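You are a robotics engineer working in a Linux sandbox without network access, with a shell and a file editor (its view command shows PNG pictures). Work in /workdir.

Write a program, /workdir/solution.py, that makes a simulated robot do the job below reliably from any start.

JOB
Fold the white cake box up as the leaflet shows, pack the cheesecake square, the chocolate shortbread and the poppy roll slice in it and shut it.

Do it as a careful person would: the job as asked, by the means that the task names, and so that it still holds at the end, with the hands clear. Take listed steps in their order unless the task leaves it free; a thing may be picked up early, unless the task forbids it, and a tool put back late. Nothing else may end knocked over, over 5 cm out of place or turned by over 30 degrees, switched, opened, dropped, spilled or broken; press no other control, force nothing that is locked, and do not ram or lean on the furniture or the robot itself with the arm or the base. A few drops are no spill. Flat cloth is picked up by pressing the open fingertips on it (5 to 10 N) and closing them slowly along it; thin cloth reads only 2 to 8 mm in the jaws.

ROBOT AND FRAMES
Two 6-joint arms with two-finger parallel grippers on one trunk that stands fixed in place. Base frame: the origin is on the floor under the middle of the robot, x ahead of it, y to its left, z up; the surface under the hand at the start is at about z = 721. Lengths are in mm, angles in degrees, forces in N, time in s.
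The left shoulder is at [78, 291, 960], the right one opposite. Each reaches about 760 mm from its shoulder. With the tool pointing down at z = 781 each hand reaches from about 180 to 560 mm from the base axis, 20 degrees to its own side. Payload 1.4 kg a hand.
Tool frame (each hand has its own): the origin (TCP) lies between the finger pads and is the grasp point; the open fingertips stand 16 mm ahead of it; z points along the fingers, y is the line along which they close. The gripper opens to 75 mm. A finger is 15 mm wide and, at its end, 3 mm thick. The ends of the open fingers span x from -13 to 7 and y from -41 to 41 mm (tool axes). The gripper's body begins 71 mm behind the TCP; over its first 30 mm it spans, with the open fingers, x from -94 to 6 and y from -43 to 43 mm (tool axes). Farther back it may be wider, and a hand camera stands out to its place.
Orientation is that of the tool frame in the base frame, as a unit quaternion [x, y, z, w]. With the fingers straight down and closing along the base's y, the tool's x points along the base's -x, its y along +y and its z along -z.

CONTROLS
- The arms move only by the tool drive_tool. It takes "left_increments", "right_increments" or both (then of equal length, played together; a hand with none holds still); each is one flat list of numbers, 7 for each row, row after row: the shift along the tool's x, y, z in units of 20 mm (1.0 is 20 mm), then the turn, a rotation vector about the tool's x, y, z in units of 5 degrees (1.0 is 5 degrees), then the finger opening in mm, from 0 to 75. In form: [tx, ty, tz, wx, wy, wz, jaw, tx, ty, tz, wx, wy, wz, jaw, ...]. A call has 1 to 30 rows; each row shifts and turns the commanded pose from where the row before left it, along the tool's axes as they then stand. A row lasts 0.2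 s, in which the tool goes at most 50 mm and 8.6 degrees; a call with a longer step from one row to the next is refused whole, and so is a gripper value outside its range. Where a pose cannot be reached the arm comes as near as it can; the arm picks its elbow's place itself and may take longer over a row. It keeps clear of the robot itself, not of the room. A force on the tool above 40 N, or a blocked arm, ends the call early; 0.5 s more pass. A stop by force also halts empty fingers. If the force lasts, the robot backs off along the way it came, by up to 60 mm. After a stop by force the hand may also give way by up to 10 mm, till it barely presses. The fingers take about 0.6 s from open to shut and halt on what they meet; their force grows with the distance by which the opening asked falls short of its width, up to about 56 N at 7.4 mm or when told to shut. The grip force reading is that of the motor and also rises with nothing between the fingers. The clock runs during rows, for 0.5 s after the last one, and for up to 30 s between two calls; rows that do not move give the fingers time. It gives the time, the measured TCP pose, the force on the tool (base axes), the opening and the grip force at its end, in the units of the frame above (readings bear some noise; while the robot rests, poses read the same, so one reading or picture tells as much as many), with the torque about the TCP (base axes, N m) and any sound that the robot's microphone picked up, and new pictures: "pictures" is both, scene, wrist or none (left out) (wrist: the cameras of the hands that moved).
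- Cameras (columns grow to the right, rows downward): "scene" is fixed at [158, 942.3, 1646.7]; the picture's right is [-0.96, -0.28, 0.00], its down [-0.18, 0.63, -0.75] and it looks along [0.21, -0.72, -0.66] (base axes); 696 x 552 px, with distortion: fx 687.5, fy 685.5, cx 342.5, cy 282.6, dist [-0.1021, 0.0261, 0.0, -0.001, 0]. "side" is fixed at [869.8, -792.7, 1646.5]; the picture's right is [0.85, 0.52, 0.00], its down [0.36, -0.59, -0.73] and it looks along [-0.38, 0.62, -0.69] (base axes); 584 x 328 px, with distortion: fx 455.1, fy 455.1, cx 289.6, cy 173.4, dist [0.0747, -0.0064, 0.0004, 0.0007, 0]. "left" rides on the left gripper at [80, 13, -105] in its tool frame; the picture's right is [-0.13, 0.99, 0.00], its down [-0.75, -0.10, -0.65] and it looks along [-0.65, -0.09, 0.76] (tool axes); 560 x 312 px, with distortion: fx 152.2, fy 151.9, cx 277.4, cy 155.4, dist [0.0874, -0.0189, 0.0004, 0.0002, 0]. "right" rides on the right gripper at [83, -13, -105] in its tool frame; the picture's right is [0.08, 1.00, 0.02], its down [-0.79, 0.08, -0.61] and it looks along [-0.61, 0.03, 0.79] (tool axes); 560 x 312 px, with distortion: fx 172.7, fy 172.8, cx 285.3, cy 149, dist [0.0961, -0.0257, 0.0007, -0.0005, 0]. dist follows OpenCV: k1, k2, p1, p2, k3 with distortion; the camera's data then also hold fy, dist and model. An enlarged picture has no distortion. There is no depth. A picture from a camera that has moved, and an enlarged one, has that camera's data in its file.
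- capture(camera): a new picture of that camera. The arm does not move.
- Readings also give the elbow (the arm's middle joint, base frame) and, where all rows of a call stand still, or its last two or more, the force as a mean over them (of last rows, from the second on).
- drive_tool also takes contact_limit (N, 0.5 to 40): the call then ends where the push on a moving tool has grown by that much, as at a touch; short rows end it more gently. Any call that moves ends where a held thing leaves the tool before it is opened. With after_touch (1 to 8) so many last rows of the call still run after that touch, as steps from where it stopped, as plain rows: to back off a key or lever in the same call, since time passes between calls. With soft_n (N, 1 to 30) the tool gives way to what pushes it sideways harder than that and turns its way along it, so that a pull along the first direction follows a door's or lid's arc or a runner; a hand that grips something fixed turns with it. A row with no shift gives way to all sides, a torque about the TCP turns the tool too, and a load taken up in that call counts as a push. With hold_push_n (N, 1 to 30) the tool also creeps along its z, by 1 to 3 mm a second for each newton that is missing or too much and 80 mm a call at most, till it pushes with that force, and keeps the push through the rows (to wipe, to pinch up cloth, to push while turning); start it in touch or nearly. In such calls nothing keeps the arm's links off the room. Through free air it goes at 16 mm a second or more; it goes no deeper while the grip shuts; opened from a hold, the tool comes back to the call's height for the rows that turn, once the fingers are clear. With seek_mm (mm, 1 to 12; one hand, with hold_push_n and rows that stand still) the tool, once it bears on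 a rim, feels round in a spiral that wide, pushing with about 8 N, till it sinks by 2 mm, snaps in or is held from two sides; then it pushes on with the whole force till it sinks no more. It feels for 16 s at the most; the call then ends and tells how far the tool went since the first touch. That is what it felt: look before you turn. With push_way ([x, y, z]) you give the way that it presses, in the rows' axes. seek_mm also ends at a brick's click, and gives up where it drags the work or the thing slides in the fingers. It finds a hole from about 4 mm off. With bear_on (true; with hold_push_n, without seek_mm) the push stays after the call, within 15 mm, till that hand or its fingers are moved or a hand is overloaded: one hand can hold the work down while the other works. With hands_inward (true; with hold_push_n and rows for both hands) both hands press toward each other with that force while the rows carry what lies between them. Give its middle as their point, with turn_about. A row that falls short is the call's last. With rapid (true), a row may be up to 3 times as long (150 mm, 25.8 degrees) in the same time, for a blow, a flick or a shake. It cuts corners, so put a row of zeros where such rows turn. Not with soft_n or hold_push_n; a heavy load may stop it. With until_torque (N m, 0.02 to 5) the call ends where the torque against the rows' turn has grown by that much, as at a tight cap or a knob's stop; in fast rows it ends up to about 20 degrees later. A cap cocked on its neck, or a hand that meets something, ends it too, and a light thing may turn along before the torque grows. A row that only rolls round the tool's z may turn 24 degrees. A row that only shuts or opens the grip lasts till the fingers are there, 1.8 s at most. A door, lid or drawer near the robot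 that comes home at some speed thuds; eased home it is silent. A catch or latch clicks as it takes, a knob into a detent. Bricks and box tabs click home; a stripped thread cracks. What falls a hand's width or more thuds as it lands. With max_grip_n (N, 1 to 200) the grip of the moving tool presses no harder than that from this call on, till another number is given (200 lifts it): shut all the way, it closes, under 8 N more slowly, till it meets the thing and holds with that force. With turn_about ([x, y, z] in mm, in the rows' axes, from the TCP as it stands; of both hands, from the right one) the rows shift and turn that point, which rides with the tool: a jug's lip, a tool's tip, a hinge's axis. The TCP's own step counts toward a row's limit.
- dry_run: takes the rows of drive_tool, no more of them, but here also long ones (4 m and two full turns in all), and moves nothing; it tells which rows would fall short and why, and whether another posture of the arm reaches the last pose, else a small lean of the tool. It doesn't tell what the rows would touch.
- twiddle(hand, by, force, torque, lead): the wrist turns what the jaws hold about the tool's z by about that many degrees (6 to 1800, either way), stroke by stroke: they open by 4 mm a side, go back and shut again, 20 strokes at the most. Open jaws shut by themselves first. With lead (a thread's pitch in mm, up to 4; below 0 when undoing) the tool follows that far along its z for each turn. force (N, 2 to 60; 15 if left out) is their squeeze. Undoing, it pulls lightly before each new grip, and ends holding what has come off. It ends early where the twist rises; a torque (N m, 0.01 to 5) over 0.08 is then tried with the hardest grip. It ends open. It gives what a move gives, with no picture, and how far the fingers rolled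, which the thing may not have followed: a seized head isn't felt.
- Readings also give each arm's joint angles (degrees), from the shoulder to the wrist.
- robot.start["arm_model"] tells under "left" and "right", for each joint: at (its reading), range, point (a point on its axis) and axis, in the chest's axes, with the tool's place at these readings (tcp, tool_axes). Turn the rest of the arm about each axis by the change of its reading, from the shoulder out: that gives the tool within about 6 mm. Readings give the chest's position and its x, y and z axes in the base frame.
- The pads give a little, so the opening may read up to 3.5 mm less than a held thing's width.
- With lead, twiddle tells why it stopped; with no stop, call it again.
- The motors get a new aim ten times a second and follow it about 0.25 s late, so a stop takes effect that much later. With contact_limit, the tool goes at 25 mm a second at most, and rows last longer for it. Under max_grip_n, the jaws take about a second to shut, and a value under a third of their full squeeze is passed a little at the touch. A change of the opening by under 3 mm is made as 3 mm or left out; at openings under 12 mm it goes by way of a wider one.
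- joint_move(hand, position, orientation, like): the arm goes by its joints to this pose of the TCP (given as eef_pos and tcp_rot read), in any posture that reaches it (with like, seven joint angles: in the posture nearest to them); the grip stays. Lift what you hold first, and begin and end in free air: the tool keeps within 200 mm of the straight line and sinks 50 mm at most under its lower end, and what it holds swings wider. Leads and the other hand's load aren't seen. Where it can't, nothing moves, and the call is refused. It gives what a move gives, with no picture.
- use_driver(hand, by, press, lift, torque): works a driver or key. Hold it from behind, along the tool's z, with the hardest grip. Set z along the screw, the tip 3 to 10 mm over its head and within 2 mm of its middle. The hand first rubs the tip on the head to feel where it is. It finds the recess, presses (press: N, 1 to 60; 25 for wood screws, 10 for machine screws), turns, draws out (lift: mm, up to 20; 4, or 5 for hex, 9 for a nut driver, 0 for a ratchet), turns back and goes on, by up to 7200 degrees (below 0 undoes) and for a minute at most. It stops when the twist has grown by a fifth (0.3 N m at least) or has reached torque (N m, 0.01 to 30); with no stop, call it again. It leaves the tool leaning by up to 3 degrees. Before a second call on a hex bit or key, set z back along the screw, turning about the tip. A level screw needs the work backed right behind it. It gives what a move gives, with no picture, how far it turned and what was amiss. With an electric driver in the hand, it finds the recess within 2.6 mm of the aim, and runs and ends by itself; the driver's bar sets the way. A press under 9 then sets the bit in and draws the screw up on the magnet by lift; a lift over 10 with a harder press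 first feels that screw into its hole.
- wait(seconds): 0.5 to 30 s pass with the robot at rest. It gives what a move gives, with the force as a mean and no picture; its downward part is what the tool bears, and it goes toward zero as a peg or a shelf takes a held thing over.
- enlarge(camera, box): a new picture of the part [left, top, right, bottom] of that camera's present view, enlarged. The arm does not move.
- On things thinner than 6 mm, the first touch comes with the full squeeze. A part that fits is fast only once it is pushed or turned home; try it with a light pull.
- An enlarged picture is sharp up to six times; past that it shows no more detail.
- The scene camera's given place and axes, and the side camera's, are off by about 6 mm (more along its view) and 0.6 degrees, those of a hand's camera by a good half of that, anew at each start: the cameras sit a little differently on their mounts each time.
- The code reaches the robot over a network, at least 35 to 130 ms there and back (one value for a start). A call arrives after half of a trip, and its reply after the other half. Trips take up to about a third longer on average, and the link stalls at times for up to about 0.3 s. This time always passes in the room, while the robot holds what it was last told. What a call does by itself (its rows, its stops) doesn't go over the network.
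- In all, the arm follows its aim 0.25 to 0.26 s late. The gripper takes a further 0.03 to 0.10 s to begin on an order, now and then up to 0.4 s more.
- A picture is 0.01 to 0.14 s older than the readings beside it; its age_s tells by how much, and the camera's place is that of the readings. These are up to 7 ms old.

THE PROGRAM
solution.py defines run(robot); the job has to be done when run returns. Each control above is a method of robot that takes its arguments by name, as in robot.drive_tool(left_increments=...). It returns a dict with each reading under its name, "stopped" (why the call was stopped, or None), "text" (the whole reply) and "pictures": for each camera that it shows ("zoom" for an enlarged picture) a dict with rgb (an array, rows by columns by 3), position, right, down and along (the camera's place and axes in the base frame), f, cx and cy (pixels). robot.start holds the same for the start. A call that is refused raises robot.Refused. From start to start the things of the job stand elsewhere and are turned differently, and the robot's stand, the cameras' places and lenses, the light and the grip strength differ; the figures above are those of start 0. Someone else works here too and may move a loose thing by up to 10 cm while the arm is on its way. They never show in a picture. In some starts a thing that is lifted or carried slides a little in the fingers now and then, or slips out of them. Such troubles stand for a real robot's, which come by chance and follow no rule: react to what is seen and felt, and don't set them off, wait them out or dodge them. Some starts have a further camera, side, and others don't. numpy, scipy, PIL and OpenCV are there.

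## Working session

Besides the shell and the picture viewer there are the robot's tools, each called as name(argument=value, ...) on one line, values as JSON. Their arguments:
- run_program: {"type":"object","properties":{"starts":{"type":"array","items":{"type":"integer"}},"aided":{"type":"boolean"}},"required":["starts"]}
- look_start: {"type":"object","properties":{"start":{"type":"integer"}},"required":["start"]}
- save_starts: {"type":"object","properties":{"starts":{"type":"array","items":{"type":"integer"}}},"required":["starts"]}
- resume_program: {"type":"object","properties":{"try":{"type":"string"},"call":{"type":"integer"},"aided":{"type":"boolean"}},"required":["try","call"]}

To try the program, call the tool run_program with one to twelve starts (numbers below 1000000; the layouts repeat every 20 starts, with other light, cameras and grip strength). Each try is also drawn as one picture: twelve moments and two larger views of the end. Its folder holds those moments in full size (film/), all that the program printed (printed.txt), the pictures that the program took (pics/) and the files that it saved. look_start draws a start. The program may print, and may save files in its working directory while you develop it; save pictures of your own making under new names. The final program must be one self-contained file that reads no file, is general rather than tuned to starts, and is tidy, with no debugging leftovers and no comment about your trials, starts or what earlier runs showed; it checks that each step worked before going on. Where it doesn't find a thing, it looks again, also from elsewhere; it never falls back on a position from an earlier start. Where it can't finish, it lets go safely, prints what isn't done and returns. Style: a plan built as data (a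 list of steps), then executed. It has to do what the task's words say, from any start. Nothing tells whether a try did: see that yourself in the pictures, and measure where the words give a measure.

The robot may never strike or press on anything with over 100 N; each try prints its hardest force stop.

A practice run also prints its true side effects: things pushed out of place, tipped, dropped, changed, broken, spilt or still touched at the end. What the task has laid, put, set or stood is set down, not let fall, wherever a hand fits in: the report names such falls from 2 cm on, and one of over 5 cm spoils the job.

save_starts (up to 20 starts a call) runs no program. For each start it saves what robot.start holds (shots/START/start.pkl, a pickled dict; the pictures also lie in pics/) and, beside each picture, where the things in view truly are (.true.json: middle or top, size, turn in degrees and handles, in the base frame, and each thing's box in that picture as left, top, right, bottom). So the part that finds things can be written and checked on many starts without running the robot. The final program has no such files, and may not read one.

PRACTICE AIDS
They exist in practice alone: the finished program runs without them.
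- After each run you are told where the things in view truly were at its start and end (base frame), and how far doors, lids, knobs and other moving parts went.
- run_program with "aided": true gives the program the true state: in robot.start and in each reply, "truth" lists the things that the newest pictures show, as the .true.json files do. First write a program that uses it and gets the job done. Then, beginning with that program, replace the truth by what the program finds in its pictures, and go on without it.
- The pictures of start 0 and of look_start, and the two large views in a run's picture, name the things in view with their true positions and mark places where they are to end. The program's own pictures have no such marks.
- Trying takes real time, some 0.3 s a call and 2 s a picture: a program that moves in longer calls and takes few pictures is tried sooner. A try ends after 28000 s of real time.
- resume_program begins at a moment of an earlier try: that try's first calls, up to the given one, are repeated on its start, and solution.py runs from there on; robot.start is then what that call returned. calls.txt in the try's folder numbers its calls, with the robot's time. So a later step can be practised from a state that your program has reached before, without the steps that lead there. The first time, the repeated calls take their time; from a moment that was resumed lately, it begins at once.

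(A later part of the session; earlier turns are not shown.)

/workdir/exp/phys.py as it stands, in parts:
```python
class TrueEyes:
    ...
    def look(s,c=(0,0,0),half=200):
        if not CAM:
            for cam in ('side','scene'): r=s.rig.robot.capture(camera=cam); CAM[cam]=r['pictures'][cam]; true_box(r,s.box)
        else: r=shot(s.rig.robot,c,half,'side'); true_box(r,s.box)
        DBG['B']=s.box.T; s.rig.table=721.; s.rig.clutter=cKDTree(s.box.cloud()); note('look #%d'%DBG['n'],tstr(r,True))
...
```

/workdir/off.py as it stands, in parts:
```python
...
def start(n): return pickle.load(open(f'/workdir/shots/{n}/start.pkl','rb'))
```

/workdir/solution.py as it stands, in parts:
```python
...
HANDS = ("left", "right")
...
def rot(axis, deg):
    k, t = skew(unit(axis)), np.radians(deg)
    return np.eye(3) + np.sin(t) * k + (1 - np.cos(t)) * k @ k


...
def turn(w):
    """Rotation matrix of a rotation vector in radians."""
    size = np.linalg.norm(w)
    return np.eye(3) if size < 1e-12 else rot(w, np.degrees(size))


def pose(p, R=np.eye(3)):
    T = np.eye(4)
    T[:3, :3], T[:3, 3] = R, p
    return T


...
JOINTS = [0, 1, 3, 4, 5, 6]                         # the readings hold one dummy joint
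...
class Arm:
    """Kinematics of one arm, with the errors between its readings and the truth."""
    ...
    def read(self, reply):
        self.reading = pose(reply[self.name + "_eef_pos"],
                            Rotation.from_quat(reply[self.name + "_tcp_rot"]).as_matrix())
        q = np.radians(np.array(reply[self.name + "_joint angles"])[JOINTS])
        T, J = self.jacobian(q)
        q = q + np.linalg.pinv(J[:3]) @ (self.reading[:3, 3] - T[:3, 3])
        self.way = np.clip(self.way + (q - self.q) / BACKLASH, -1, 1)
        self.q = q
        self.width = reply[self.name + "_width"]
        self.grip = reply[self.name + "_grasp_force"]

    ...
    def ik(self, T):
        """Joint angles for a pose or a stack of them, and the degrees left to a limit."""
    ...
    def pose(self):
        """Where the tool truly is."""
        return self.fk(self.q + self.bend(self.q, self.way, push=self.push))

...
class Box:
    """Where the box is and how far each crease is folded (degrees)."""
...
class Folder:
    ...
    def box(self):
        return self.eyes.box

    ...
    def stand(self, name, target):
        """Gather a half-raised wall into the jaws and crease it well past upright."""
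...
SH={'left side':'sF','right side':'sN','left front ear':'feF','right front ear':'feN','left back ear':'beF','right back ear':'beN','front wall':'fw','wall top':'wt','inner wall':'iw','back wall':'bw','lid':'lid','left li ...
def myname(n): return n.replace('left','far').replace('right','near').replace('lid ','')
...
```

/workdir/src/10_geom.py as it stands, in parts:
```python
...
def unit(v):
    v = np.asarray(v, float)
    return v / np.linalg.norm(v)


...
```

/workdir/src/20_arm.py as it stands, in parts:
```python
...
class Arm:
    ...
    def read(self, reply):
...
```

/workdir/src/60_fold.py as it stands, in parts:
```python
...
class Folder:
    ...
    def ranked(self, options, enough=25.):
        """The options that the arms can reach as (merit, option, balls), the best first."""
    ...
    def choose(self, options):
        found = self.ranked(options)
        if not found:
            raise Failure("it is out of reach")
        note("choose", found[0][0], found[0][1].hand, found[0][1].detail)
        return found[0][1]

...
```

```bash
cd /workdir && cat src/40_rig.py src/60_fold.py exp/dbg.py exp/phys.py exp/f1.py
```

```text
# ---------------------------------------------------------------- moving

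ARM_GAP = 12.                                       # least room between the two arms
SHELF = vec(-200, -390, 820), vec(135, 390, 895)    # the plate that the arms stand on


def gap(a, b):
    """Least distance between two sets of balls."""
    (p, r), (q, s) = a, b
    p, q = p.reshape(-1, 3), q.reshape(-1, 3)
    return (cdist(p, q) - np.resize(r, len(p))[:, None] - np.resize(s, len(q))).min()


def raised(T, height):
    return pose(height * Z) @ T


def backed(T, distance):
    return T @ pose(-distance * Z)


class Rig:
    """Moves the two arms by true poses."""

    def __init__(self, robot):
        self.robot = robot
        self.reply = robot.start
        self.arms = {h: Arm(robot.start, h) for h in HANDS}
        self.table = 0.
        self.clutter = cKDTree(np.zeros((1, 3)))

    def other(self, hand):
        return HANDS[hand == "left"]

    def take(self, reply):
        self.reply = reply
        for arm in self.arms.values():
            arm.read(reply)

    def wait(self, seconds):
        self.take(self.robot.wait(seconds=seconds))

    def play(self, paths, **options):
        """Drive {hand: [Way, ...]}, about one entry a row. Tells if all of it was played."""
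        rows = {h: [] for h in paths}
        for i in range(max(map(len, paths.values()))):
            aims = {h: self.arms[h].aim(p[min(i, len(p) - 1)]) for h, p in paths.items()}
            n = 1 + int(max(max(apart(self.arms[h].command, T) / vec(45, 8)) for h, T in aims.items()))
            for h, T in aims.items():
                arm = self.arms[h]
                stops = [blend(arm.command, T, k / n) for k in range(n + 1)]
                for A, B in zip(stops, stops[1:]):
                    step = inv(A) @ B
                    rows[h].append([*step[:3, 3] / 20, *np.degrees(rotvec(step[:3, :3])) / 5, arm.jaw])
                arm.command = T
        for i in range(0, max(map(len, rows.values())), 30):
            self.take(self.robot.drive_tool(**options, **{
                h + "_increments": [float(x) for r in rows[h][i:i + 30] for x in r] for h in rows}))
            trace(self, paths)
        return True

    def line(self, hand, *goals, jaw=None, push=FREE, step=20., swing=5., after=None):
        """Rows along straight lines through the goals; the push changes gradually."""
        arm = self.arms[hand]
        at, opening, now = after or Way(arm.goal, arm.jaw, arm.push)
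        poses, rows = [], []
        for goal in goals:
            n = 1 + int(max(apart(at, goal) / vec(step, swing)))
            poses += [blend(at, goal, (k + 1) / n) for k in range(n)]
            at = goal
        while poses or np.linalg.norm(push - now) > 1e-6:
            now = push + (now - push) * max(0, 1 - 3 / (np.linalg.norm((push - now)[:3]) + 1e-9))
            rows.append(Way(poses.pop(0) if poses else at, opening if jaw is None else jaw, now))
        return rows

    def move(self, hand, *goals, **how):
        return self.play({hand: self.line(hand, *goals, **how)})

    def jaws(self, hand, opening, **options):
        arm = self.arms[hand]
        rows = 2 + int(abs(opening - arm.width) / 25)
        return self.play({hand: [Way(arm.goal, opening, arm.push)] * rows}, **options)

    def settle(self, hand, tolerance=1.5, tries=2):
        """Take out what friction has left of the way to the goal."""
        arm = self.arms[hand]
        for _ in range(tries):
            if np.linalg.norm(apply(arm.pose, TIP) - apply(arm.goal, TIP)) < tolerance:
                break
            e = arm.q_goal + arm.bend(arm.q_goal) - arm.q - arm.bend(arm.q, arm.way)
            matters = np.abs(e) * np.linalg.norm(arm.jacobian(arm.q, TIP)[1][:3], axis=0) > .6
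            arm.trim = arm.trim + np.where(matters, e, 0)
            arm.lead = np.where(matters & (e * arm.lead < 0), .6 * np.sign(e), arm.lead)
            self.play({hand: [Way(arm.goal, arm.jaw, arm.push)]})
        arm.trim = np.zeros(6)

    def sweep(self, hand, poses, jaw):
        """The balls of an arm at each of some poses."""
        arm = self.arms[hand]
        return arm.balls(arm.ik(poses)[0], jaw)

    def body(self, hand):
        arm = self.arms[hand]
        return arm.balls(np.array([arm.q, arm.ik(arm.command)[0]]), arm.width)

    def shelf_gap(self, balls):
        p, r = balls
        return (np.linalg.norm(p - np.clip(p, *SHELF), axis=-1) - r).min()

    def room_gap(self, balls):
        p, r = balls
        return (np.minimum(self.clutter.query(p, distance_upper_bound=120)[0], p[..., 2] - self.table) - r).min()

    def route(self, hand, goal):
        """Joint angles along a free way to a pose, or None."""
        arm, beside = self.arms[hand], self.body(self.other(hand))

        def room(q):
            balls = arm.balls(q, max(arm.width, arm.jaw))
            return vec(gap(balls, beside), self.shelf_gap(balls), self.room_gap(balls))

        def through(poses):
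            knots, spare = arm.ik([here, *poses, goal])
            if poses and spare[1:-1].min() < 6:
                return None
            q = np.vstack([np.linspace(a, b, 2 + int(np.abs((b - a) / np.radians([2, 2, 2, 3, 3, 4])).max()))[1:]
                           for a, b in zip(knots, knots[1:])])
            return q if (room(q) >= needed).all() else None

        here = arm.goal
        needed = np.minimum(room(arm.ik([here, goal])[0]) - 2, vec(ARM_GAP + 15, 15, 22))
        random = np.random.default_rng(0)
        tries = [[]] + [[raised(T, max(0, top - T[2, 3])) for T in (here, goal)]
                        for top in max(here[2, 3], goal[2, 3]) + vec(0, 30, 60, 100, 150)]
        for k in range(240):
            shift = random.normal(size=3) * (20 + k / 3) + vec(0, arm.side * k / 3, 40)
            via = pose(shift) @ blend(here, goal, random.uniform())
            tries.append([[via], [raised(here, 50), via, raised(goal, 50)],
                          [pose(shift) @ here, pose(shift) @ goal]][k % 3])
        return next((q for q in map(through, tries) if q is not None), None)

    def travel(self, hand, goal, jaw=None):
        """Go through free air; the other arm makes room where it has to."""
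        arm = self.arms[hand]
        if gap(self.sweep(hand, [goal], 75), self.body(self.other(hand))) < ARM_GAP - 5:
            self.park(self.other(hand))
        q = self.route(hand, goal)
        if q is None and not self.arms[self.other(hand)].push.any():
            self.park(self.other(hand))
            q = self.route(hand, goal)
        if q is None:
            raise Failure(f"the {hand} hand has no free way")
        ways = [Way(T, arm.jaw, FREE) for T in arm.fk(q[1::2])]
        return self.play({hand: ways + [Way(goal, arm.jaw if jaw is None else jaw, FREE)] * 2})

    def park(self, hand):
        arm = self.arms[hand]
        for x, y, z in ((200, 40, 190), (180, 0, 230), (160, 90, 200)):
            goal = placed(vec(*arm.foot[:2], self.table) + [x, arm.side * y, z], downward(180, -10))
            q = self.route(hand, goal)
            if q is not None:
                return self.play({hand: [Way(T, arm.jaw, FREE) for T in (*arm.fk(q[1::2]), goal)]})
        raise Failure(f"the {hand} hand cannot get out of the way")


# ---------------------------------------------------------------- folding

HEEL = -6.                                          # tool x of the fingertip's blunt corner
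CREASE_TIME = 5.                                    # seconds for a held fold to take its set

Option = namedtuple("Option", "hand poses jaw detail")


def rest_after(angle):
    """The angle to which a crease springs back."""
    return max(0., .62 * (angle - 13))


def width_of(name):
    """Distance from a panel's crease to its free edge."""
    panel = PANELS[name]
    return ((panel.outline - panel.hinge) @ np.cross(Z, panel.axis)).max()


class Folder:
    """The moves that fold the box."""

    def __init__(self, rig, eyes):
        self.rig, self.eyes = rig, eyes

    @property
    def box(self):
        return self.eyes.box

    def ranked(self, options, enough=25.):
        """The options that the arms can reach as (merit, option, balls), the best first."""
        found = []
        for i, option in enumerate(options):
            spare = self.rig.arms[option.hand].spare(option.poses)
            if spare > 5:
                balls = self.rig.sweep(option.hand, option.poses, option.jaw)
                merit = min(spare, self.rig.shelf_gap(balls), enough) - 1e-4 * i
                found.append((merit, option, balls))
        return sorted((f for f in found if f[0] > 5), key=lambda f: -f[0])

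    def choose(self, options):
        found = self.ranked(options)
        if not found:
            raise Failure("it is out of reach")
        note("choose", found[0][0], found[0][1].hand, found[0][1].detail)
        return found[0][1]

    def choose_pair(self, firsts, seconds):
        """An option of each list, such that the two arms keep clear of each other."""
        best, most = None, 5
        seconds = self.ranked(seconds)
        for merit, first, balls in self.ranked(firsts)[:25]:
            for worth, second, others in seconds:
                if min(merit, worth) <= most:
                    break
                if second.hand != first.hand:
                    score = min(merit, worth, 5 + (gap(balls, others) - ARM_GAP) / 2)
                    if score > most:
                        best, most = (first, second), score
        if best is None:
            raise Failure("there is no room for both hands")
        note("pair", most, [(o.hand, o.detail) for o in best])
        return best

    def holds(self, spots):
        """Ways to press the open fingertips on one of some flat spots of the box."""
        cloud = self.box.cloud()
        standing = cKDTree(np.r_[cloud[cloud[:, 2] > self.rig.table + 8], np.zeros((1, 3))])
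        for spot, hand, pitch, azimuth in product(spots, HANDS, (-15, 0, -30, -45, 15), range(0, 360, 20)):
            T = self.box.T @ placed([*spot, CARD / 2], downward(azimuth, pitch), (HEEL * np.sign(pitch), 0, 16))
            poses = [T, raised(T, 75)]
            if self.rig.arms[hand].spare(poses) > 10:
                p, r = self.rig.sweep(hand, poses, 50)
                if (standing.query(p)[0] - r).min() > 8:
                    yield Option(hand, poses, 50, (spot, azimuth, pitch))

    def hold(self, option, force):
        hand, (T, above), jaw, _ = option
        self.rig.travel(hand, above, jaw)
        self.rig.move(hand, raised(T, 12), raised(T, 4), raised(T, -2))
        self.rig.move(hand, T, push=wrench(T, (TIP, -force * Z)))

    def let_go(self, hand):
        T = self.rig.arms[hand].goal
        self.rig.move(hand, T)
        self.rig.move(hand, raised(T, 8), raised(T, 75))

    def edge_options(self, name, places, tilts):
        """Ways to set the jaws across a crease that lies on the table."""
        panel = PANELS[name]
        out = np.cross(Z, panel.axis)
        for pitch, along, hand, way in product((20, 14, 27, 9), places, HANDS, (1, -1)):
            H = self.box.T @ pose(panel.hinge + along * panel.axis, rot(Z, heading(out)))
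            R = downward(90 * way, pitch)
            poses = [H @ placed(p, rot(-Y, tilt) @ R) for p, tilt in tilts]
            yield Option(hand, poses, 75, (along, way, pitch))

    def edge_frame(self, name, option):
        """The crease's frame (x outward, z up), the tool's turn in it, and the outer finger."""
        panel, (along, way, pitch) = PANELS[name], option.detail
        H = self.box.T @ pose(panel.hinge + along * panel.axis, rot(Z, heading(np.cross(Z, panel.axis))))
        return H, downward(90 * way, pitch), way

    def prise(self, name, length, fold, places):
        """Lift a lying panel: one fingertip pins the card down, the other pad rolls the edge up."""
        rig = self.rig
        roll = 24 if fold < 1.5 and name != "wall top" else 40
        option = self.choose(self.edge_options(
            name, places, (((25, 0, 0), -5), ((25, 0, 70), -5), ((10, 0, 25), roll))))
        hand, arm = option.hand, rig.arms[option.hand]
        H, R, way = self.edge_frame(name, option)
        reach, height = length * cosd(fold), length * sind(fold)

        def finger(width):
            return vec(HEEL, way * width / 2, 16)

        def stance(point, tilt, at):
            return H @ placed(point, rot(-Y, tilt) @ R, at)

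        outer, inner, inward = finger(73), finger(-73), -H[:3, 0]
        rig.travel(hand, stance([reach + 9, 0, 65], -5, outer), 73)
        rig.move(hand, stance([reach + 9, 0, 12], -5, outer))
        rig.move(hand, stance([reach + 9, 0, -2], -5, outer), step=5)
        T = stance([reach - 3, 0, -2], -5, outer)
        rig.move(hand, T, step=3, push=wrench(T, (outer, 2.5 * inward - Z)))
        T = stance(apply(inv(H) @ arm.pose, outer) * [1, 1, 0] - 2 * Z, -1.2, outer)
        rig.move(hand, T, swing=2, push=wrench(T, (outer, inward - 2 * Z)))
        rig.move(hand, T, push=wrench(T, (outer, inward - 2 * Z), (inner, -PRESS * Z)))
        rig.jaws(hand, 67)
        pin = apply(inv(H) @ arm.pose, finger(-arm.width)) * [1, 1, 0]
        behind, ways = arm.width - reach, []
        for angle in np.arange(fold + 4, 100, 4):
            edge = vec(behind + length * cosd(angle), length * sind(angle))
            width = np.sqrt(edge @ edge - height ** 2)
            tilt = heading(edge) - heading((width, height))
            if tilt <= roll:
                T = stance(pin, tilt - 1.2, finger(-width))
                ways.append(Way(T, min(67, width - 2), wrench(T, (finger(-width), -PRESS * Z))))
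        if SPLIT:
            for i in range(0, len(ways), 3): rig.play({hand: ways[i:i+3]})
        else: rig.play({hand: ways})
        rig.wait(2)
        T = stance(pin, 5, finger(-75))
        rig.play({hand: ways[::-2] + rig.line(hand, T, jaw=75, after=ways[0])})
        rig.move(hand, raised(T, 8), raised(T, 65))

    def stand(self, name, target):
        """Gather a half-raised wall into the jaws and crease it well past upright."""
        rig, fold = self.rig, self.box.folds[name]
        option = self.choose(self.edge_options(
            name, (0, 50, -50), (((30, 0, 4), 0), ((25, 0, 80), 0), ((0, 0, 6), target - 90))))
        hand, arm = option.hand, rig.arms[option.hand]
        H, R, way = self.edge_frame(name, option)
        heel = vec(HEEL, 0, 16)

        def astride(width, height):
            return H @ placed([width / 2 - width / 7, 0, height], R, heel)

        wide = min(75, WALL * cosd(fold) + 30)
        rig.travel(hand, astride(wide, 75), wide)
        rig.move(hand, astride(wide, 15), astride(wide, 4))
        rig.play({hand: [Way(astride(w, 4), w, FREE) for w in (*np.linspace(wide, 0, 12), 0, 0)]})
        T = H @ about(np.zeros(3), rot(-Y, target - 90)) @ inv(H) @ astride(
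            0, max(3, apply(inv(H) @ arm.pose, heel)[2]))
        rig.move(hand, T, swing=4, push=wrench(T, (TIP, -3 * Z)))
        rig.wait(CREASE_TIME)
        rig.move(hand, astride(0, 5))
        rig.play({hand: [Way(astride(w, 6), w, FREE) for w in (15, 30, 45)]})
        rig.move(hand, astride(45, 75))

    def pinches(self, box, name, grasps, angles):
        """Ways to hold a panel by its faces at each of some fold angles.

        A grasp is a point of the panel and the direction in which the fingers point there."""
        frames = [box.folded({name: angle}).frame(name) for angle in angles]
        for (i, (point, direction)), hand, flip in product(enumerate(grasps), HANDS, (1, -1)):
            z = vec(cosd(direction), sind(direction), 0)
            G = placed([*point, 0], np.c_[np.cross(flip * Z, z), flip * Z, z])
            for lead in (0, 20, 40):
                T = box.folded({name: angles[0] + lead}).frame(name) @ G
                first = placed(self.box.at(name, *point), T[:3, :3], (-6, 0, 16))
                poses = [backed(first, 55), first, T] + [F @ G for F, a in zip(frames, angles) if a > angles[0] + lead]
                yield Option(hand, poses, 50, (i, flip, lead))

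    def crease(self, option):
        """Pinch a free panel, turn it about its crease, let the fold set, and let go."""
        rig, (hand, (above, first, *arc), jaw, _) = self.rig, option
        rig.travel(hand, above, jaw)
        rig.move(hand, first, step=12)
        rig.play({hand: [Way(blend(first, arc[0], s), jaw * (1 - s), FREE) for s in (.2, .4, .6, .8, 1, 1, 1)]})
        rig.move(hand, *arc[1:], swing=7)
        rig.wait(CREASE_TIME)
        rig.move(hand, *arc[-2:-6:-1], swing=7)
        rig.jaws(hand, 30)
        rig.move(hand, backed(rig.arms[hand].goal, 55))

    def ear(self, g, end, spots):
        name, side = f"{ENDS[g]} {end} ear", ENDS[g] + " side"
        y = PANELS[name].hinge[1]
        grasps = [((116 * g, y + 42 * np.sign(y)), 90 + 90 * g + lean) for lean in (0, 12, -12)]
        angles = np.linspace(self.box.folds[name], 126, 13)
        options = [o for upright in (self.box.folds[side], 82, 90)
                   for o in self.pinches(self.box.folded({side: upright}), name, grasps, angles)]
        work, hold = self.choose_pair(options, self.holds(spots))
        self.hold(hold, 12)
        self.crease(work)
        self.let_go(hold.hand)

    def slide(self, target):
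        """Drag the flat blank under the fingertips."""
        rig, shift = self.rig, target @ inv(self.box.T)
        options = [Option(hand, [T, raised(T, 75), shift @ T, raised(shift @ T, 75)], 75, (y, azimuth, pitch))
                   for y, pitch, hand, azimuth in product((-50, 0, 50, -200), (0, -15, -30), HANDS, range(0, 360, 30))
                   for T in [self.box.T @ placed([0, y, CARD / 2], downward(azimuth, pitch), (-HEEL, 0, 16))]]
        option = self.choose(options, 15)
        hand, T = option.hand, option.poses[2]
        self.hold(option, 7)
        rig.move(hand, T, step=10, swing=2,
                 push=wrench(T, (TIP, 2.5 * unit(T[:3, 3] - option.poses[0][:3, 3]) - 7 * Z)))
        self.let_go(hand)

    def front(self, spots):
        """Raise the front wall, roll the inner wall over the ears and squeeze its tabs home."""
        rig, box = self.rig, self.box

        def ways(azimuth, pitch):
            R, lead = downward(azimuth, pitch), cosd(azimuth)
            corner = HEEL * np.sign(pitch)

            def way(point, tilt, width):
                T = box.T @ placed(point, rot(-X, tilt) @ R, (corner, lead * width / 2, 16))
                return Way(T, width, FREE)

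            def bent(wall, roll):
                return Box(np.eye(4)).folded({"front wall": wall, "wall top": roll / 2, "inner wall": roll / 2})

            edge = apply(inv(box.T), box.at("inner wall", 0, 196.6))
            path = [way([0, edge[1] + 12, z], 40, 0) for z in (60, 12, 1)]
            path.append(way([0, edge[1] - .6 * edge[2] - 3, 1], 40, 0))
            for wall, roll, width in ((12, 25, 0), (30, 35, 0), (50, 42, 40), (70, 50, 56)):
                path.append(way(bent(wall, roll).at("inner wall", 0, 180, -1), 40, width))
            for roll, height in ((62, 40), (90, 30), (120, 24), (150, 19), (168, 18), (180, 18)):
                shape = bent(91, roll)
                inner = shape.at("inner wall", 0, 180, -1)
                span = shape.at("front wall", 0, 89.6 + height, -1) - inner
                path.append(way(inner, min(40, -heading(span[1:])) * (roll < 160), np.linalg.norm(span)))
            return path

        options = [Option(hand, [w.pose for w in ways(*detail)], 50, detail)
                   for hand in HANDS for detail in product((180, 0), (0, -15, 15, -30))]
        work, hold = self.choose_pair(options, self.holds(spots))
        hand, path = work.hand, ways(*work.detail)
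        self.hold(hold, 22)
        rig.travel(hand, path[0].pose, 0)
        for a, b in zip(path, path[1:]):
            n = 1 + int(max(apart(a.pose, b.pose) / vec(8, 4)))
            rig.play({hand: [Way(blend(a.pose, b.pose, s), a.jaw + s * (b.jaw - a.jaw), FREE)
                             for s in np.arange(1, n + 1) / n]})
            if b.jaw > 0: peek(hand)
        rig.jaws(hand, 0)
        peek(hand)
        rig.jaws(hand, 30)
        rig.move(hand, raised(path[-1].pose, 70))
        self.let_go(hold.hand)


import pickle,time
np.set_printoptions(precision=1,suppress=True,linewidth=200,legacy='1.25')
LOG=open('log.txt','w')
def note(*a): print(*[np.round(x,1) if isinstance(x,float) else x for x in a],file=LOG,flush=True)
SH={'left side':'sF','right side':'sN','left front ear':'feF','right front ear':'feN','left back ear':'beF','right back ear':'beN','front wall':'fw','wall top':'wt','inner wall':'iw','back wall':'bw','lid':'lid','left lid wing':'wF','right lid wing':'wN','lid flap':'fl'}
def myname(n): return n.replace('left','far').replace('right','near').replace('lid ','')
LAST={}
def tstr(r,full=False):
    s=''
    for t in r.get('truth') or []:
        if t['name']=='white cake box': k='box'; v=f"{[int(x) for x in t['centre']]}y{wrap(t['yaw']-180):.0f}t{t['tilt']}".replace(', ',',')
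        elif t['name'][15:] in SH and 'now' in t: k=SH[t['name'][15:]]; v=f"={round(t['now'])}"
        else: continue
        if LAST.get(k,'=0')!=v or (full and v!='=0'): s+=k+v+' '
        LAST[k]=v
    return s
DBG={'B':np.eye(4),'on':True,'n':0,'rec':[]}
def trace(rig,paths):
    r=rig.reply; o=f"  #{DBG['n']}"; Bi=inv(DBG['B'])
    f=lambda v:'['+' '.join('%.0f'%x for x in v)+']'
    for h in paths:
        a=rig.arms[h]; p=apply(Bi@a.pose,TIP)
        o+=f" {h[0]}{f(p)} e{f(p-apply(Bi@a.goal,TIP))} w{a.width:.1f}"+(f" g{a.grip:.0f}" if a.grip>1 else '')
        DBG['rec'].append((h,a.ik(a.command)[0],a.q,a.lead.copy(),a.weight(a.q),a.push,a.q_goal,a.width,p))
    ex={k:v for k,v in r.items() if v is not None and not k.startswith(('left_','right_','chest','left joints','right joints')) and k not in('text','time','pictures','truth')}
    if DBG['on'] or ex: note(o,tstr(r),ex or '')
class Counted:
    def __init__(s,robot): s.r=robot; s.start=robot.start; s.Refused=robot.Refused
    def __getattr__(s,k):
        def f(**a): DBG['n']+=1; return getattr(s.r,k)(**a)
        return f
def _proj(P,c):
    R=np.array([P['right'],P['down'],P['along']]); q=R@(c-P['position']); x=q[:2]/q[2]; r2=x@x
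    return x*(1+P['dist'][0]*r2+P['dist'][1]*r2*r2)*P['f']+[P['cx'],P['cy']],P['f']/q[2]
CAM={}
def shot(robot,c,half,cam='scene'):
    if cam not in CAM: CAM[cam]=robot.capture(camera=cam)['pictures'][cam]
    x,k=_proj(CAM[cam],apply(DBG['B'],c)); k*=half; H,W=CAM[cam]['rgb'].shape[:2]
    return robot.enlarge(camera=cam,box=[max(0,int(x[0]-k*W/H)),max(0,int(x[1]-k)),min(W,int(x[0]+k*W/H)),min(H,int(x[1]+k))])
def true_box(r,box):
    for t in r['truth']:
        if t['name']=='white cake box': box.T=pose(t['centre'],rot(Z,t['yaw']-180))
        elif t['name'][15:] in SH and 'now' in t: box.folds[myname(t['name'][15:])]=t['now']
    return box
class TrueEyes:
    def __init__(s,rig): s.rig=rig; s.box=Box(np.eye(4)); s.look()
    def look(s,c=(0,0,0),half=200):
        if not CAM:
            for cam in ('side','scene'): r=s.rig.robot.capture(camera=cam); CAM[cam]=r['pictures'][cam]; true_box(r,s.box)
        else: r=shot(s.rig.robot,c,half,'side'); true_box(r,s.box)
        DBG['B']=s.box.T; s.rig.table=721.; s.rig.clutter=cKDTree(s.box.cloud()); note('look #%d'%DBG['n'],tstr(r,True))
def setup(robot,resync=False):
    robot=PK["robot"]=Counted(robot); rig=Rig(robot)
    rig.arms['left'].errors[:6]=[-0.66,-1.11,0.04,0.25,-1.08,-1.19]; rig.arms['left'].errors[12:]=[.13,.02,.31,-.42]
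    rig.arms['right'].errors[:6]=[-1.31,-0.17,0.3,1.54,-1.25,0.84]; rig.arms['right'].errors[12:]=[.11,-.1,.5,-.58]
    for h,a in rig.arms.items():
        a.errors[1:3]-=.18
        if resync:
            T=a.reading; rig.take(robot.joint_move(hand=h,position=[float(x) for x in T[:3,3]],orientation=[float(x) for x in Rotation.from_matrix(T[:3,:3]).as_quat()])); a.restart(T)
    eyes=TrueEyes(rig)
    return robot,rig,eyes,Folder(rig,eyes)
def run(robot):
    try: body(*setup(robot,robot.start['time']>0))
    finally: pickle.dump(DBG['rec'],open('rec.pkl','wb'))
PK={'c':(0,100,30),'half':110,'cam':'side'}
def peek(hand):
    if PK['cam']=='hand': PK['robot'].enlarge(camera=hand,box=[140,50,420,230])
    else: shot(PK['robot'],PK['c'],PK['half'],PK['cam'])
PRESS=16; SPLIT=False
def body(robot,rig,eyes,F):
    global SPLIT
    for k in range(2):
        F.slide(pose([345,120,722],rot(Z,-3))); eyes.look()
    DBG['on']=False
    for g in (1,-1):
        name=ENDS[g]+' side'
        for k in range(6):
            if F.box.folds[name]>26: break
            F.prise(name,52,F.box.folds[name],(0,60,-60)); eyes.look((100*g,0,0),120)
        F.stand(name,127); eyes.look((100*g,0,0),120)
    DBG['on']=True
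    for g in (1,-1):
        F.ear(g,'front',[(0,-60),(0,-115),(0,-180)]); eyes.look((0,100,0),130)
    SPLIT=True
    for k in range(4):
        a=F.box.folds['wall top']+F.box.folds['inner wall']
        if a>12: break
        F.prise('wall top',55,a,(0,)); eyes.look((0,100,0),130); DBG['on']=False
    else: return
    DBG['on']=True
    F.front([(0,-50),(-40,-50),(0,-115)]); eyes.look((0,100,0),130)
```

```bash
cd /workdir && python3 - <<'E'
import re
s=open('src/60_fold.py').read()
s=s.replace('''    def choose(self, options):
        found = self.ranked(options)''','''    def choose(self, options, enough=25.):
        found = self.ranked(options, enough)''')
open('src/60_fold.py','w').write(s)
E
./mk f1; cat off.py; cat exp/vis0.py | head -150; ls exp
```

```text
import glob,pickle,sys
def note(*a): pass
exec(''.join(open(f).read() for f in sorted(glob.glob('/workdir/src/*.py'))))
np.set_printoptions(precision=1,suppress=True,linewidth=200)
def start(n): return pickle.load(open(f'/workdir/shots/{n}/start.pkl','rb'))
HALF=0.8
def _panels():
    P={}
    def sym(h): return [(u,v) for u,v in h]+[(-u,v) for u,v in h[::-1]]
    P['base']=(None,None,None,sym([(86,-89.6),(86,89.6)]))
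    P['fw']=('base',(0,89.6),(1,0),sym([(86.8,89.6),(86.8,141.7)]))
    P['wt']=('fw',(0,141.7),(1,0),sym([(83.7,141.7),(83.7,146.4)]))
    P['iw']=('wt',(0,146.4),(1,0),sym([(83.6,146.4),(80.8,196.6),(66,196.6),(64,198.6),(31.5,198.6),(29.5,196.6)]))
    P['bw']=('base',(0,-89.6),(-1,0),sym([(86,-141.6),(86,-89.6)]))
    P['lid']=('bw',(0,-141.6),(-1,0),sym([(82.7,-313.6),(82.7,-141.6)]))
    P['fl']=('lid',(0,-313.6),(-1,0),sym([(66.7,-358.6),(78.5,-313.6)]))
    for n,g in (('L',1),('R',-1)):
        m=lambda h:[(g*u,v) for u,v in h][::g]
        P['s'+n]=('base',(86*g,0),(0,-g),m([(86,-87.1),(138,-87.1),(138,87.2),(86,87.2)]))
        P['fe'+n]=('s'+n,(0,87.2),(1,0),m([(88,87.2),(136.5,87.2),(136.5,127),(126.7,146.6),(88,146.6)]))
        P['be'+n]=('s'+n,(0,-87.1),(-1,0),m([(88,-144),(126.7,-144),(136.5,-124.4),(136.5,-87.1),(88,-87.1)]))
        P['w'+n]=('lid',(82.6*g,0),(0,-g),m([(82.6,-309),(127.5,-292),(127.5,-196),(119,-178),(110,-164.5),(100.5,-154.5),(91.5,-148.5),(82.6,-146.8)]))
    return P
PANELS=_panels()
def outline(step=6):
    pts=[];nrm=[]
    polys=[np.float32(p[3]) for p in PANELS.values()]
    for poly in polys:
        for a,c in zip(poly,np.roll(poly,-1,0)):
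            L=np.linalg.norm(c-a); t=(c-a)/L; n=np.array([t[1],-t[0]]); k=int(L/step)
            for i in range(k):
                p=a+t*L*(i+.5)/k
                if all(cv2.pointPolygonTest(o,tuple(map(float,p+3*n)),False)<0 for o in polys): pts.append([*p,HALF]);nrm.append([*n,0])
    return np.array(pts),np.array(nrm)
class View:
    def __init__(s,P):
        s.rgb=P['rgb']; s.T=pose(P['position'],Rot.from_matrix(np.array([P['right'],P['down'],P['along']]).T).as_matrix())
        s.f=np.array([P['f'],P.get('fy',P['f'])]); s.c=np.array([P['cx'],P['cy']]); s.d=np.array(P.get('dist',np.zeros(5)),float)
        s.img=cv2.GaussianBlur(s.rgb.astype(np.float32),(0,0),0.7)
    def project(s,X,T=None):
        T=s.T if T is None else T
        q=(X-T[:3,3])@T[:3,:3]; z=np.maximum(q[:,2],1); x=q[:,0]/z; y=q[:,1]/z; r2=x*x+y*y; k=s.d
        ok=(q[:,2]>15)&(r2<3.2); r2=np.minimum(r2,3.2)
        g=1+k[0]*r2+k[1]*r2*r2
        p=np.c_[x*g+2*k[2]*x*y+k[3]*(r2+2*x*x),y*g+k[2]*(r2+2*y*y)+2*k[3]*x*y]*s.f+s.c
        h,w=s.rgb.shape[:2]
        return p,ok&(p[:,0]>3)&(p[:,1]>3)&(p[:,0]<w-4)&(p[:,1]<h-4)
    def sample(s,p):
        return cv2.remap(s.img,p[...,0].astype(np.float32),p[...,1].astype(np.float32),cv2.INTER_LINEAR,borderMode=cv2.BORDER_REPLICATE)
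def twist(x,c):
    R=Rot.from_rotvec(np.radians(x[3:])).as_matrix(); return pose(c-R@c+x[:3],R)
def fitcam(V,B,c,T0=None):
    """correction of camera pose (about point c) so that flat blank at B fits"""
    T0=V.T if T0 is None else T0
    P,N=outline(4); X=P@B[:3,:3].T+B[:3,3]; Tn=np.cross([0,0,1],N)@B[:3,:3].T; Nn=N@B[:3,:3].T
    x=np.zeros(6); sig=np.array([6,6,6,4,4,4.])
    for rng,sc in ((30,12),(24,8),(16,5),(10,3),(6,1.5),(4,.8),(3,.5),(3,.5)):
        T=twist(x,c)@T0; p,ok=V.project(X,T); t=V.project(X+Tn,T)[0]-p; t/=np.linalg.norm(t,axis=1)[:,None]+1e-9; n=np.c_[t[:,1],-t[:,0]]
        n*=np.sign(((V.project(X+Nn,T)[0]-p)*n).sum(1))[:,None]
        o=np.arange(-rng-3,rng+3.1,.5); I=V.sample(p[:,None]+o[None,:,None]*n[:,None])
        F=I[...,0]*1.0; G=F[:,:-4]-F[:,4:]; G=G[:,4:-4]; oo=o[6:-6]
        ins=I[:,:-12]; out=I[:,12:]
        good=(ins.min(2)>90)&(ins.max(2)<1.5*ins.min(2))&(out.mean(2)>60)&(out[...,2]/(out[...,0]+1)>1.08*ins[...,2]/(ins[...,0]+1))
        S=np.minimum(G,25)*good*np.exp(-.5*(oo/rng)**2); S[:,1:-1]*=(G[:,1:-1]>=G[:,2:])&(G[:,1:-1]>=G[:,:-2]); S[:,[0,-1]]=0
        j=np.clip(S.argmax(1),1,len(oo)-2); i=np.arange(len(j)); ok&=S.max(1)>6
        a,b_,c_=G[i,j-1],G[i,j],G[i,j+1]; d=oo[j]+.25*(a-c_)/np.minimum(a-2*b_+c_,-1e-3)
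        tg=(p+d[:,None]*n)[ok]; n=n[ok]
        if ok.sum()<20: return None
        f=lambda x:((V.project(X[ok],twist(x,c)@T0)[0]-tg)*n).sum(1)
        for it in range(4):
            r=f(x); J=np.array([(f(x+e*1e-3)-r)/1e-3 for e in np.eye(6)]).T
            w=1/(1+(r/sc)**2)**2/sc**2; H=J.T@(J*w[:,None])+np.diag(1/sig**2)
            x=x-np.linalg.solve(H,J.T@(w*r)+x/sig**2)
    return x,H,(abs(r)<1).sum(),np.median(abs(r)),twist(x,c)@T0
dbg.py
e1.py
e10.py
e2.py
e3.py
e4.py
e5.py
e6.py
e7.py
e8.py
e9.py
f1.py
grip.py
lib0.py
phys.py
vis0.py
```

View /workdir/runs/003_start6/leaf.png

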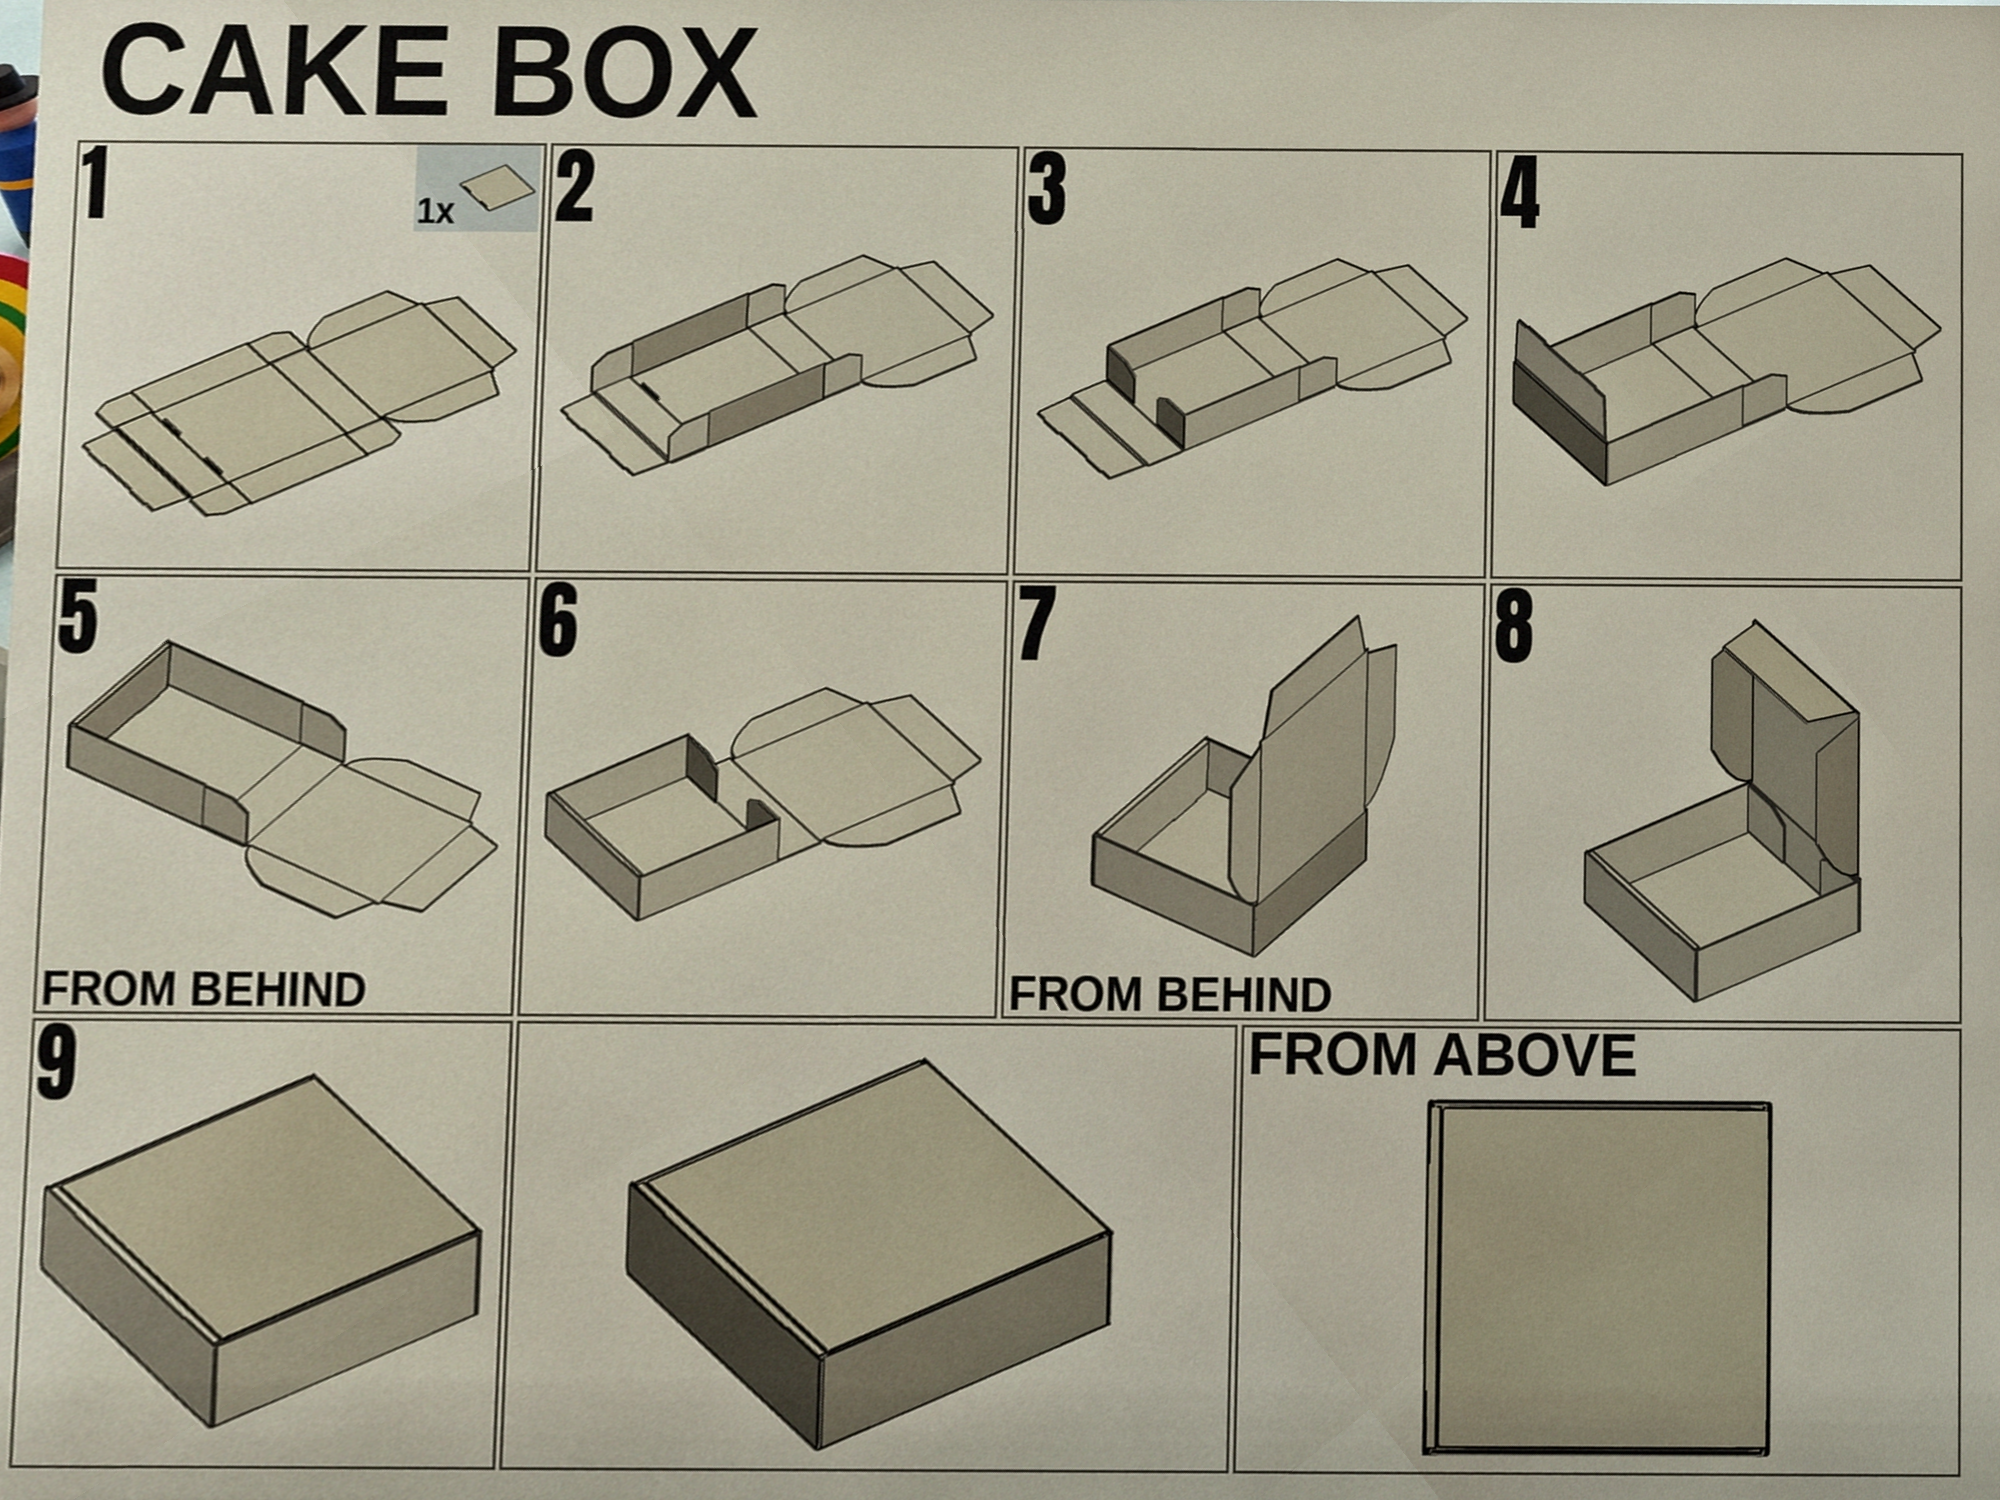

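```bash
cd /workdir && cat > mock.py <<'E'
"""usage: python3 mock.py [start]  -- runs solution.py against an ideal robot; folds are faked by FAKE hooks"""
import sys,pickle,copy,time,os,numpy as np
G={}
exec(compile(open('/workdir/solution.py').read(),'solution.py','exec'),G)
globals().update({k:G[k] for k in ('pose','turn','Arm','Rotation','HANDS','JOINTS')})
class Refused(Exception): pass
class Mock:
    Refused=Refused
    def __init__(s,n):
        s.start=pickle.load(open(f'/workdir/shots/{n}/start.pkl','rb')); s.r=dict(s.start)
        s.a={h:Arm(s.start,h) for h in HANDS}; s.T={h:s.a[h].reading for h in HANDS}; s.w={h:75 for h in HANDS}; s.t=0; s.n=0
    def rep(s):
        s.n+=1
        for h in HANDS:
            q=np.zeros(7); q[JOINTS]=np.degrees(s.a[h].ik(s.T[h])[0])
            s.r.update({h+'_eef_pos':s.T[h][:3,3],h+'_tcp_rot':Rotation.from_matrix(s.T[h][:3,:3]).as_quat(),h+'_joint angles':q,h+'_width':s.w[h]})
        s.r['time']=s.t; s.r['truth']=[]
        return dict(s.r)
    def drive_tool(s,**a):
        for h in HANDS:
            R=np.reshape(a.get(h+'_increments',[]),(-1,7)); assert len(R)<=30
            for r in R:
                assert np.linalg.norm(r[:3])<=2.5 and np.linalg.norm(r[3:6])<=1.72 and 0<=r[6]<=75
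                s.T[h]=s.T[h]@pose(r[:3]*20,turn(np.radians(r[3:6]*5))); s.w[h]=r[6]
            s.t+=.2*len(R)
        s.t+=.5
        return s.rep()
    def joint_move(s,hand,position,orientation,**a): s.T[hand]=pose(position,Rotation.from_quat(orientation).as_matrix()); return s.rep()
    def wait(s,seconds): s.t+=seconds; return s.rep()
    def capture(s,**a): return s.rep()
    def enlarge(s,**a): return s.rep()
if __name__=='__main__':
    m=Mock(int(sys.argv[1]) if len(sys.argv)>1 else 12); G['MOCK'].append(1); t=time.time()
    G['run'](m); print('calls',m.n,'sim',round(m.t),'cpu',round(time.time()-t))
E
python3 - <<'E'
s=open('/workdir/exp/phys.py').read()
s=s.replace("def __init__(s,rig): s.rig=rig; s.box=Box(np.eye(4)); s.look()","def __init__(s,rig): s.rig=rig; s.box=Box(pose([345,120,722],rot(Z,-3))); s.look()")
s+='''MOCK=[]
def fake(F,**k):
    if MOCK:
        for n,v in k.items(): F.box.folds[myname({b:a for a,b in SH.items()}[n])]=v
'''
open('/workdir/exp/phys.py','w').write(s)
s=open('/workdir/exp/f1.py').read()
s=s.replace("(0,60,-60)); eyes","(0,60,-60)); fake(F,**{'s'+'.FN'[g]:30}); eyes").replace("F.stand(name,127);","F.stand(name,127); fake(F,**{'s'+'.FN'[g]:72});").replace("(0,-180)]);","(0,-180)]); fake(F,**{'fe'+'.FN'[g]:72});").replace("a,(0,));","a,(0,)); fake(F,wt=7,iw=7);")
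open('/workdir/exp/f1.py','w').write(s)
E
./mk f1; python3 mock.py && grep -v '^  #' log.txt
```

```text
Traceback (most recent call last):
  File "/workdir/mock.py", line 34, in <module>
    G['run'](m); print('calls',m.n,'sim',round(m.t),'cpu',round(time.time()-t))
    ~~~~~~~~^^^
  File "solution.py", line 865, in run
    try: body(*setup(robot,robot.start['time']>0))
         ~~~~^^^^^^^^^^^^^^^^^^^^^^^^^^^^^^^^^^^^^
  File "solution.py", line 879, in body
    F.slide(pose([345,120,722],rot(Z,-3))); eyes.look()
    ~~~~~~~^^^^^^^^^^^^^^^^^^^^^^^^^^^^^^^
  File "solution.py", line 753, in slide
    self.hold(option, 7)
    ~~~~~~~~~^^^^^^^^^^^
  File "solution.py", line 614, in hold
    hand, (T, above), jaw, _ = option
          ^^^^^^^^^^
ValueError: too many values to unpack (expected 2)
```

```bash
cd /workdir && sed -i 's/hand, (T, above), jaw, _ = option/hand, (T, above, *_), jaw, _ = option/' src/60_fold.py && sed -i 's/return v \/ np.linalg.norm(v)$/return v \/ (np.linalg.norm(v) or 1.)/' src/10_geom.py && ./mk f1; python3 mock.py && grep -v '^  #' log.txt
```

```text
calls 136 sim 220 cpu 2
look #2 
choose 15.0 left (-50, 60, 0)
look #9 
choose 15.0 left (-50, 60, 0)
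look #16 
choose 25.0 left (-60, -1, 20)
look #29 
choose 25.0 left (-50, -1, 20)
look #38 
choose 25.0 left (60, -1, 20)
look #51 
choose 22.2 left (50, -1, 9)
look #60 
pair 25.0 [('left', (2, -1, 0)), ('right', ((0, -115), 140, 0))]
look #75 
pair 25.0 [('left', (0, -1, 20)), ('right', ((0, -115), 240, -45))]
look #89 
choose 25.0 left (0, 1, 9)
look #104 
pair 25.0 [('left', (180, 0)), ('right', ((0, -50), 240, -45))]
look #136 
```

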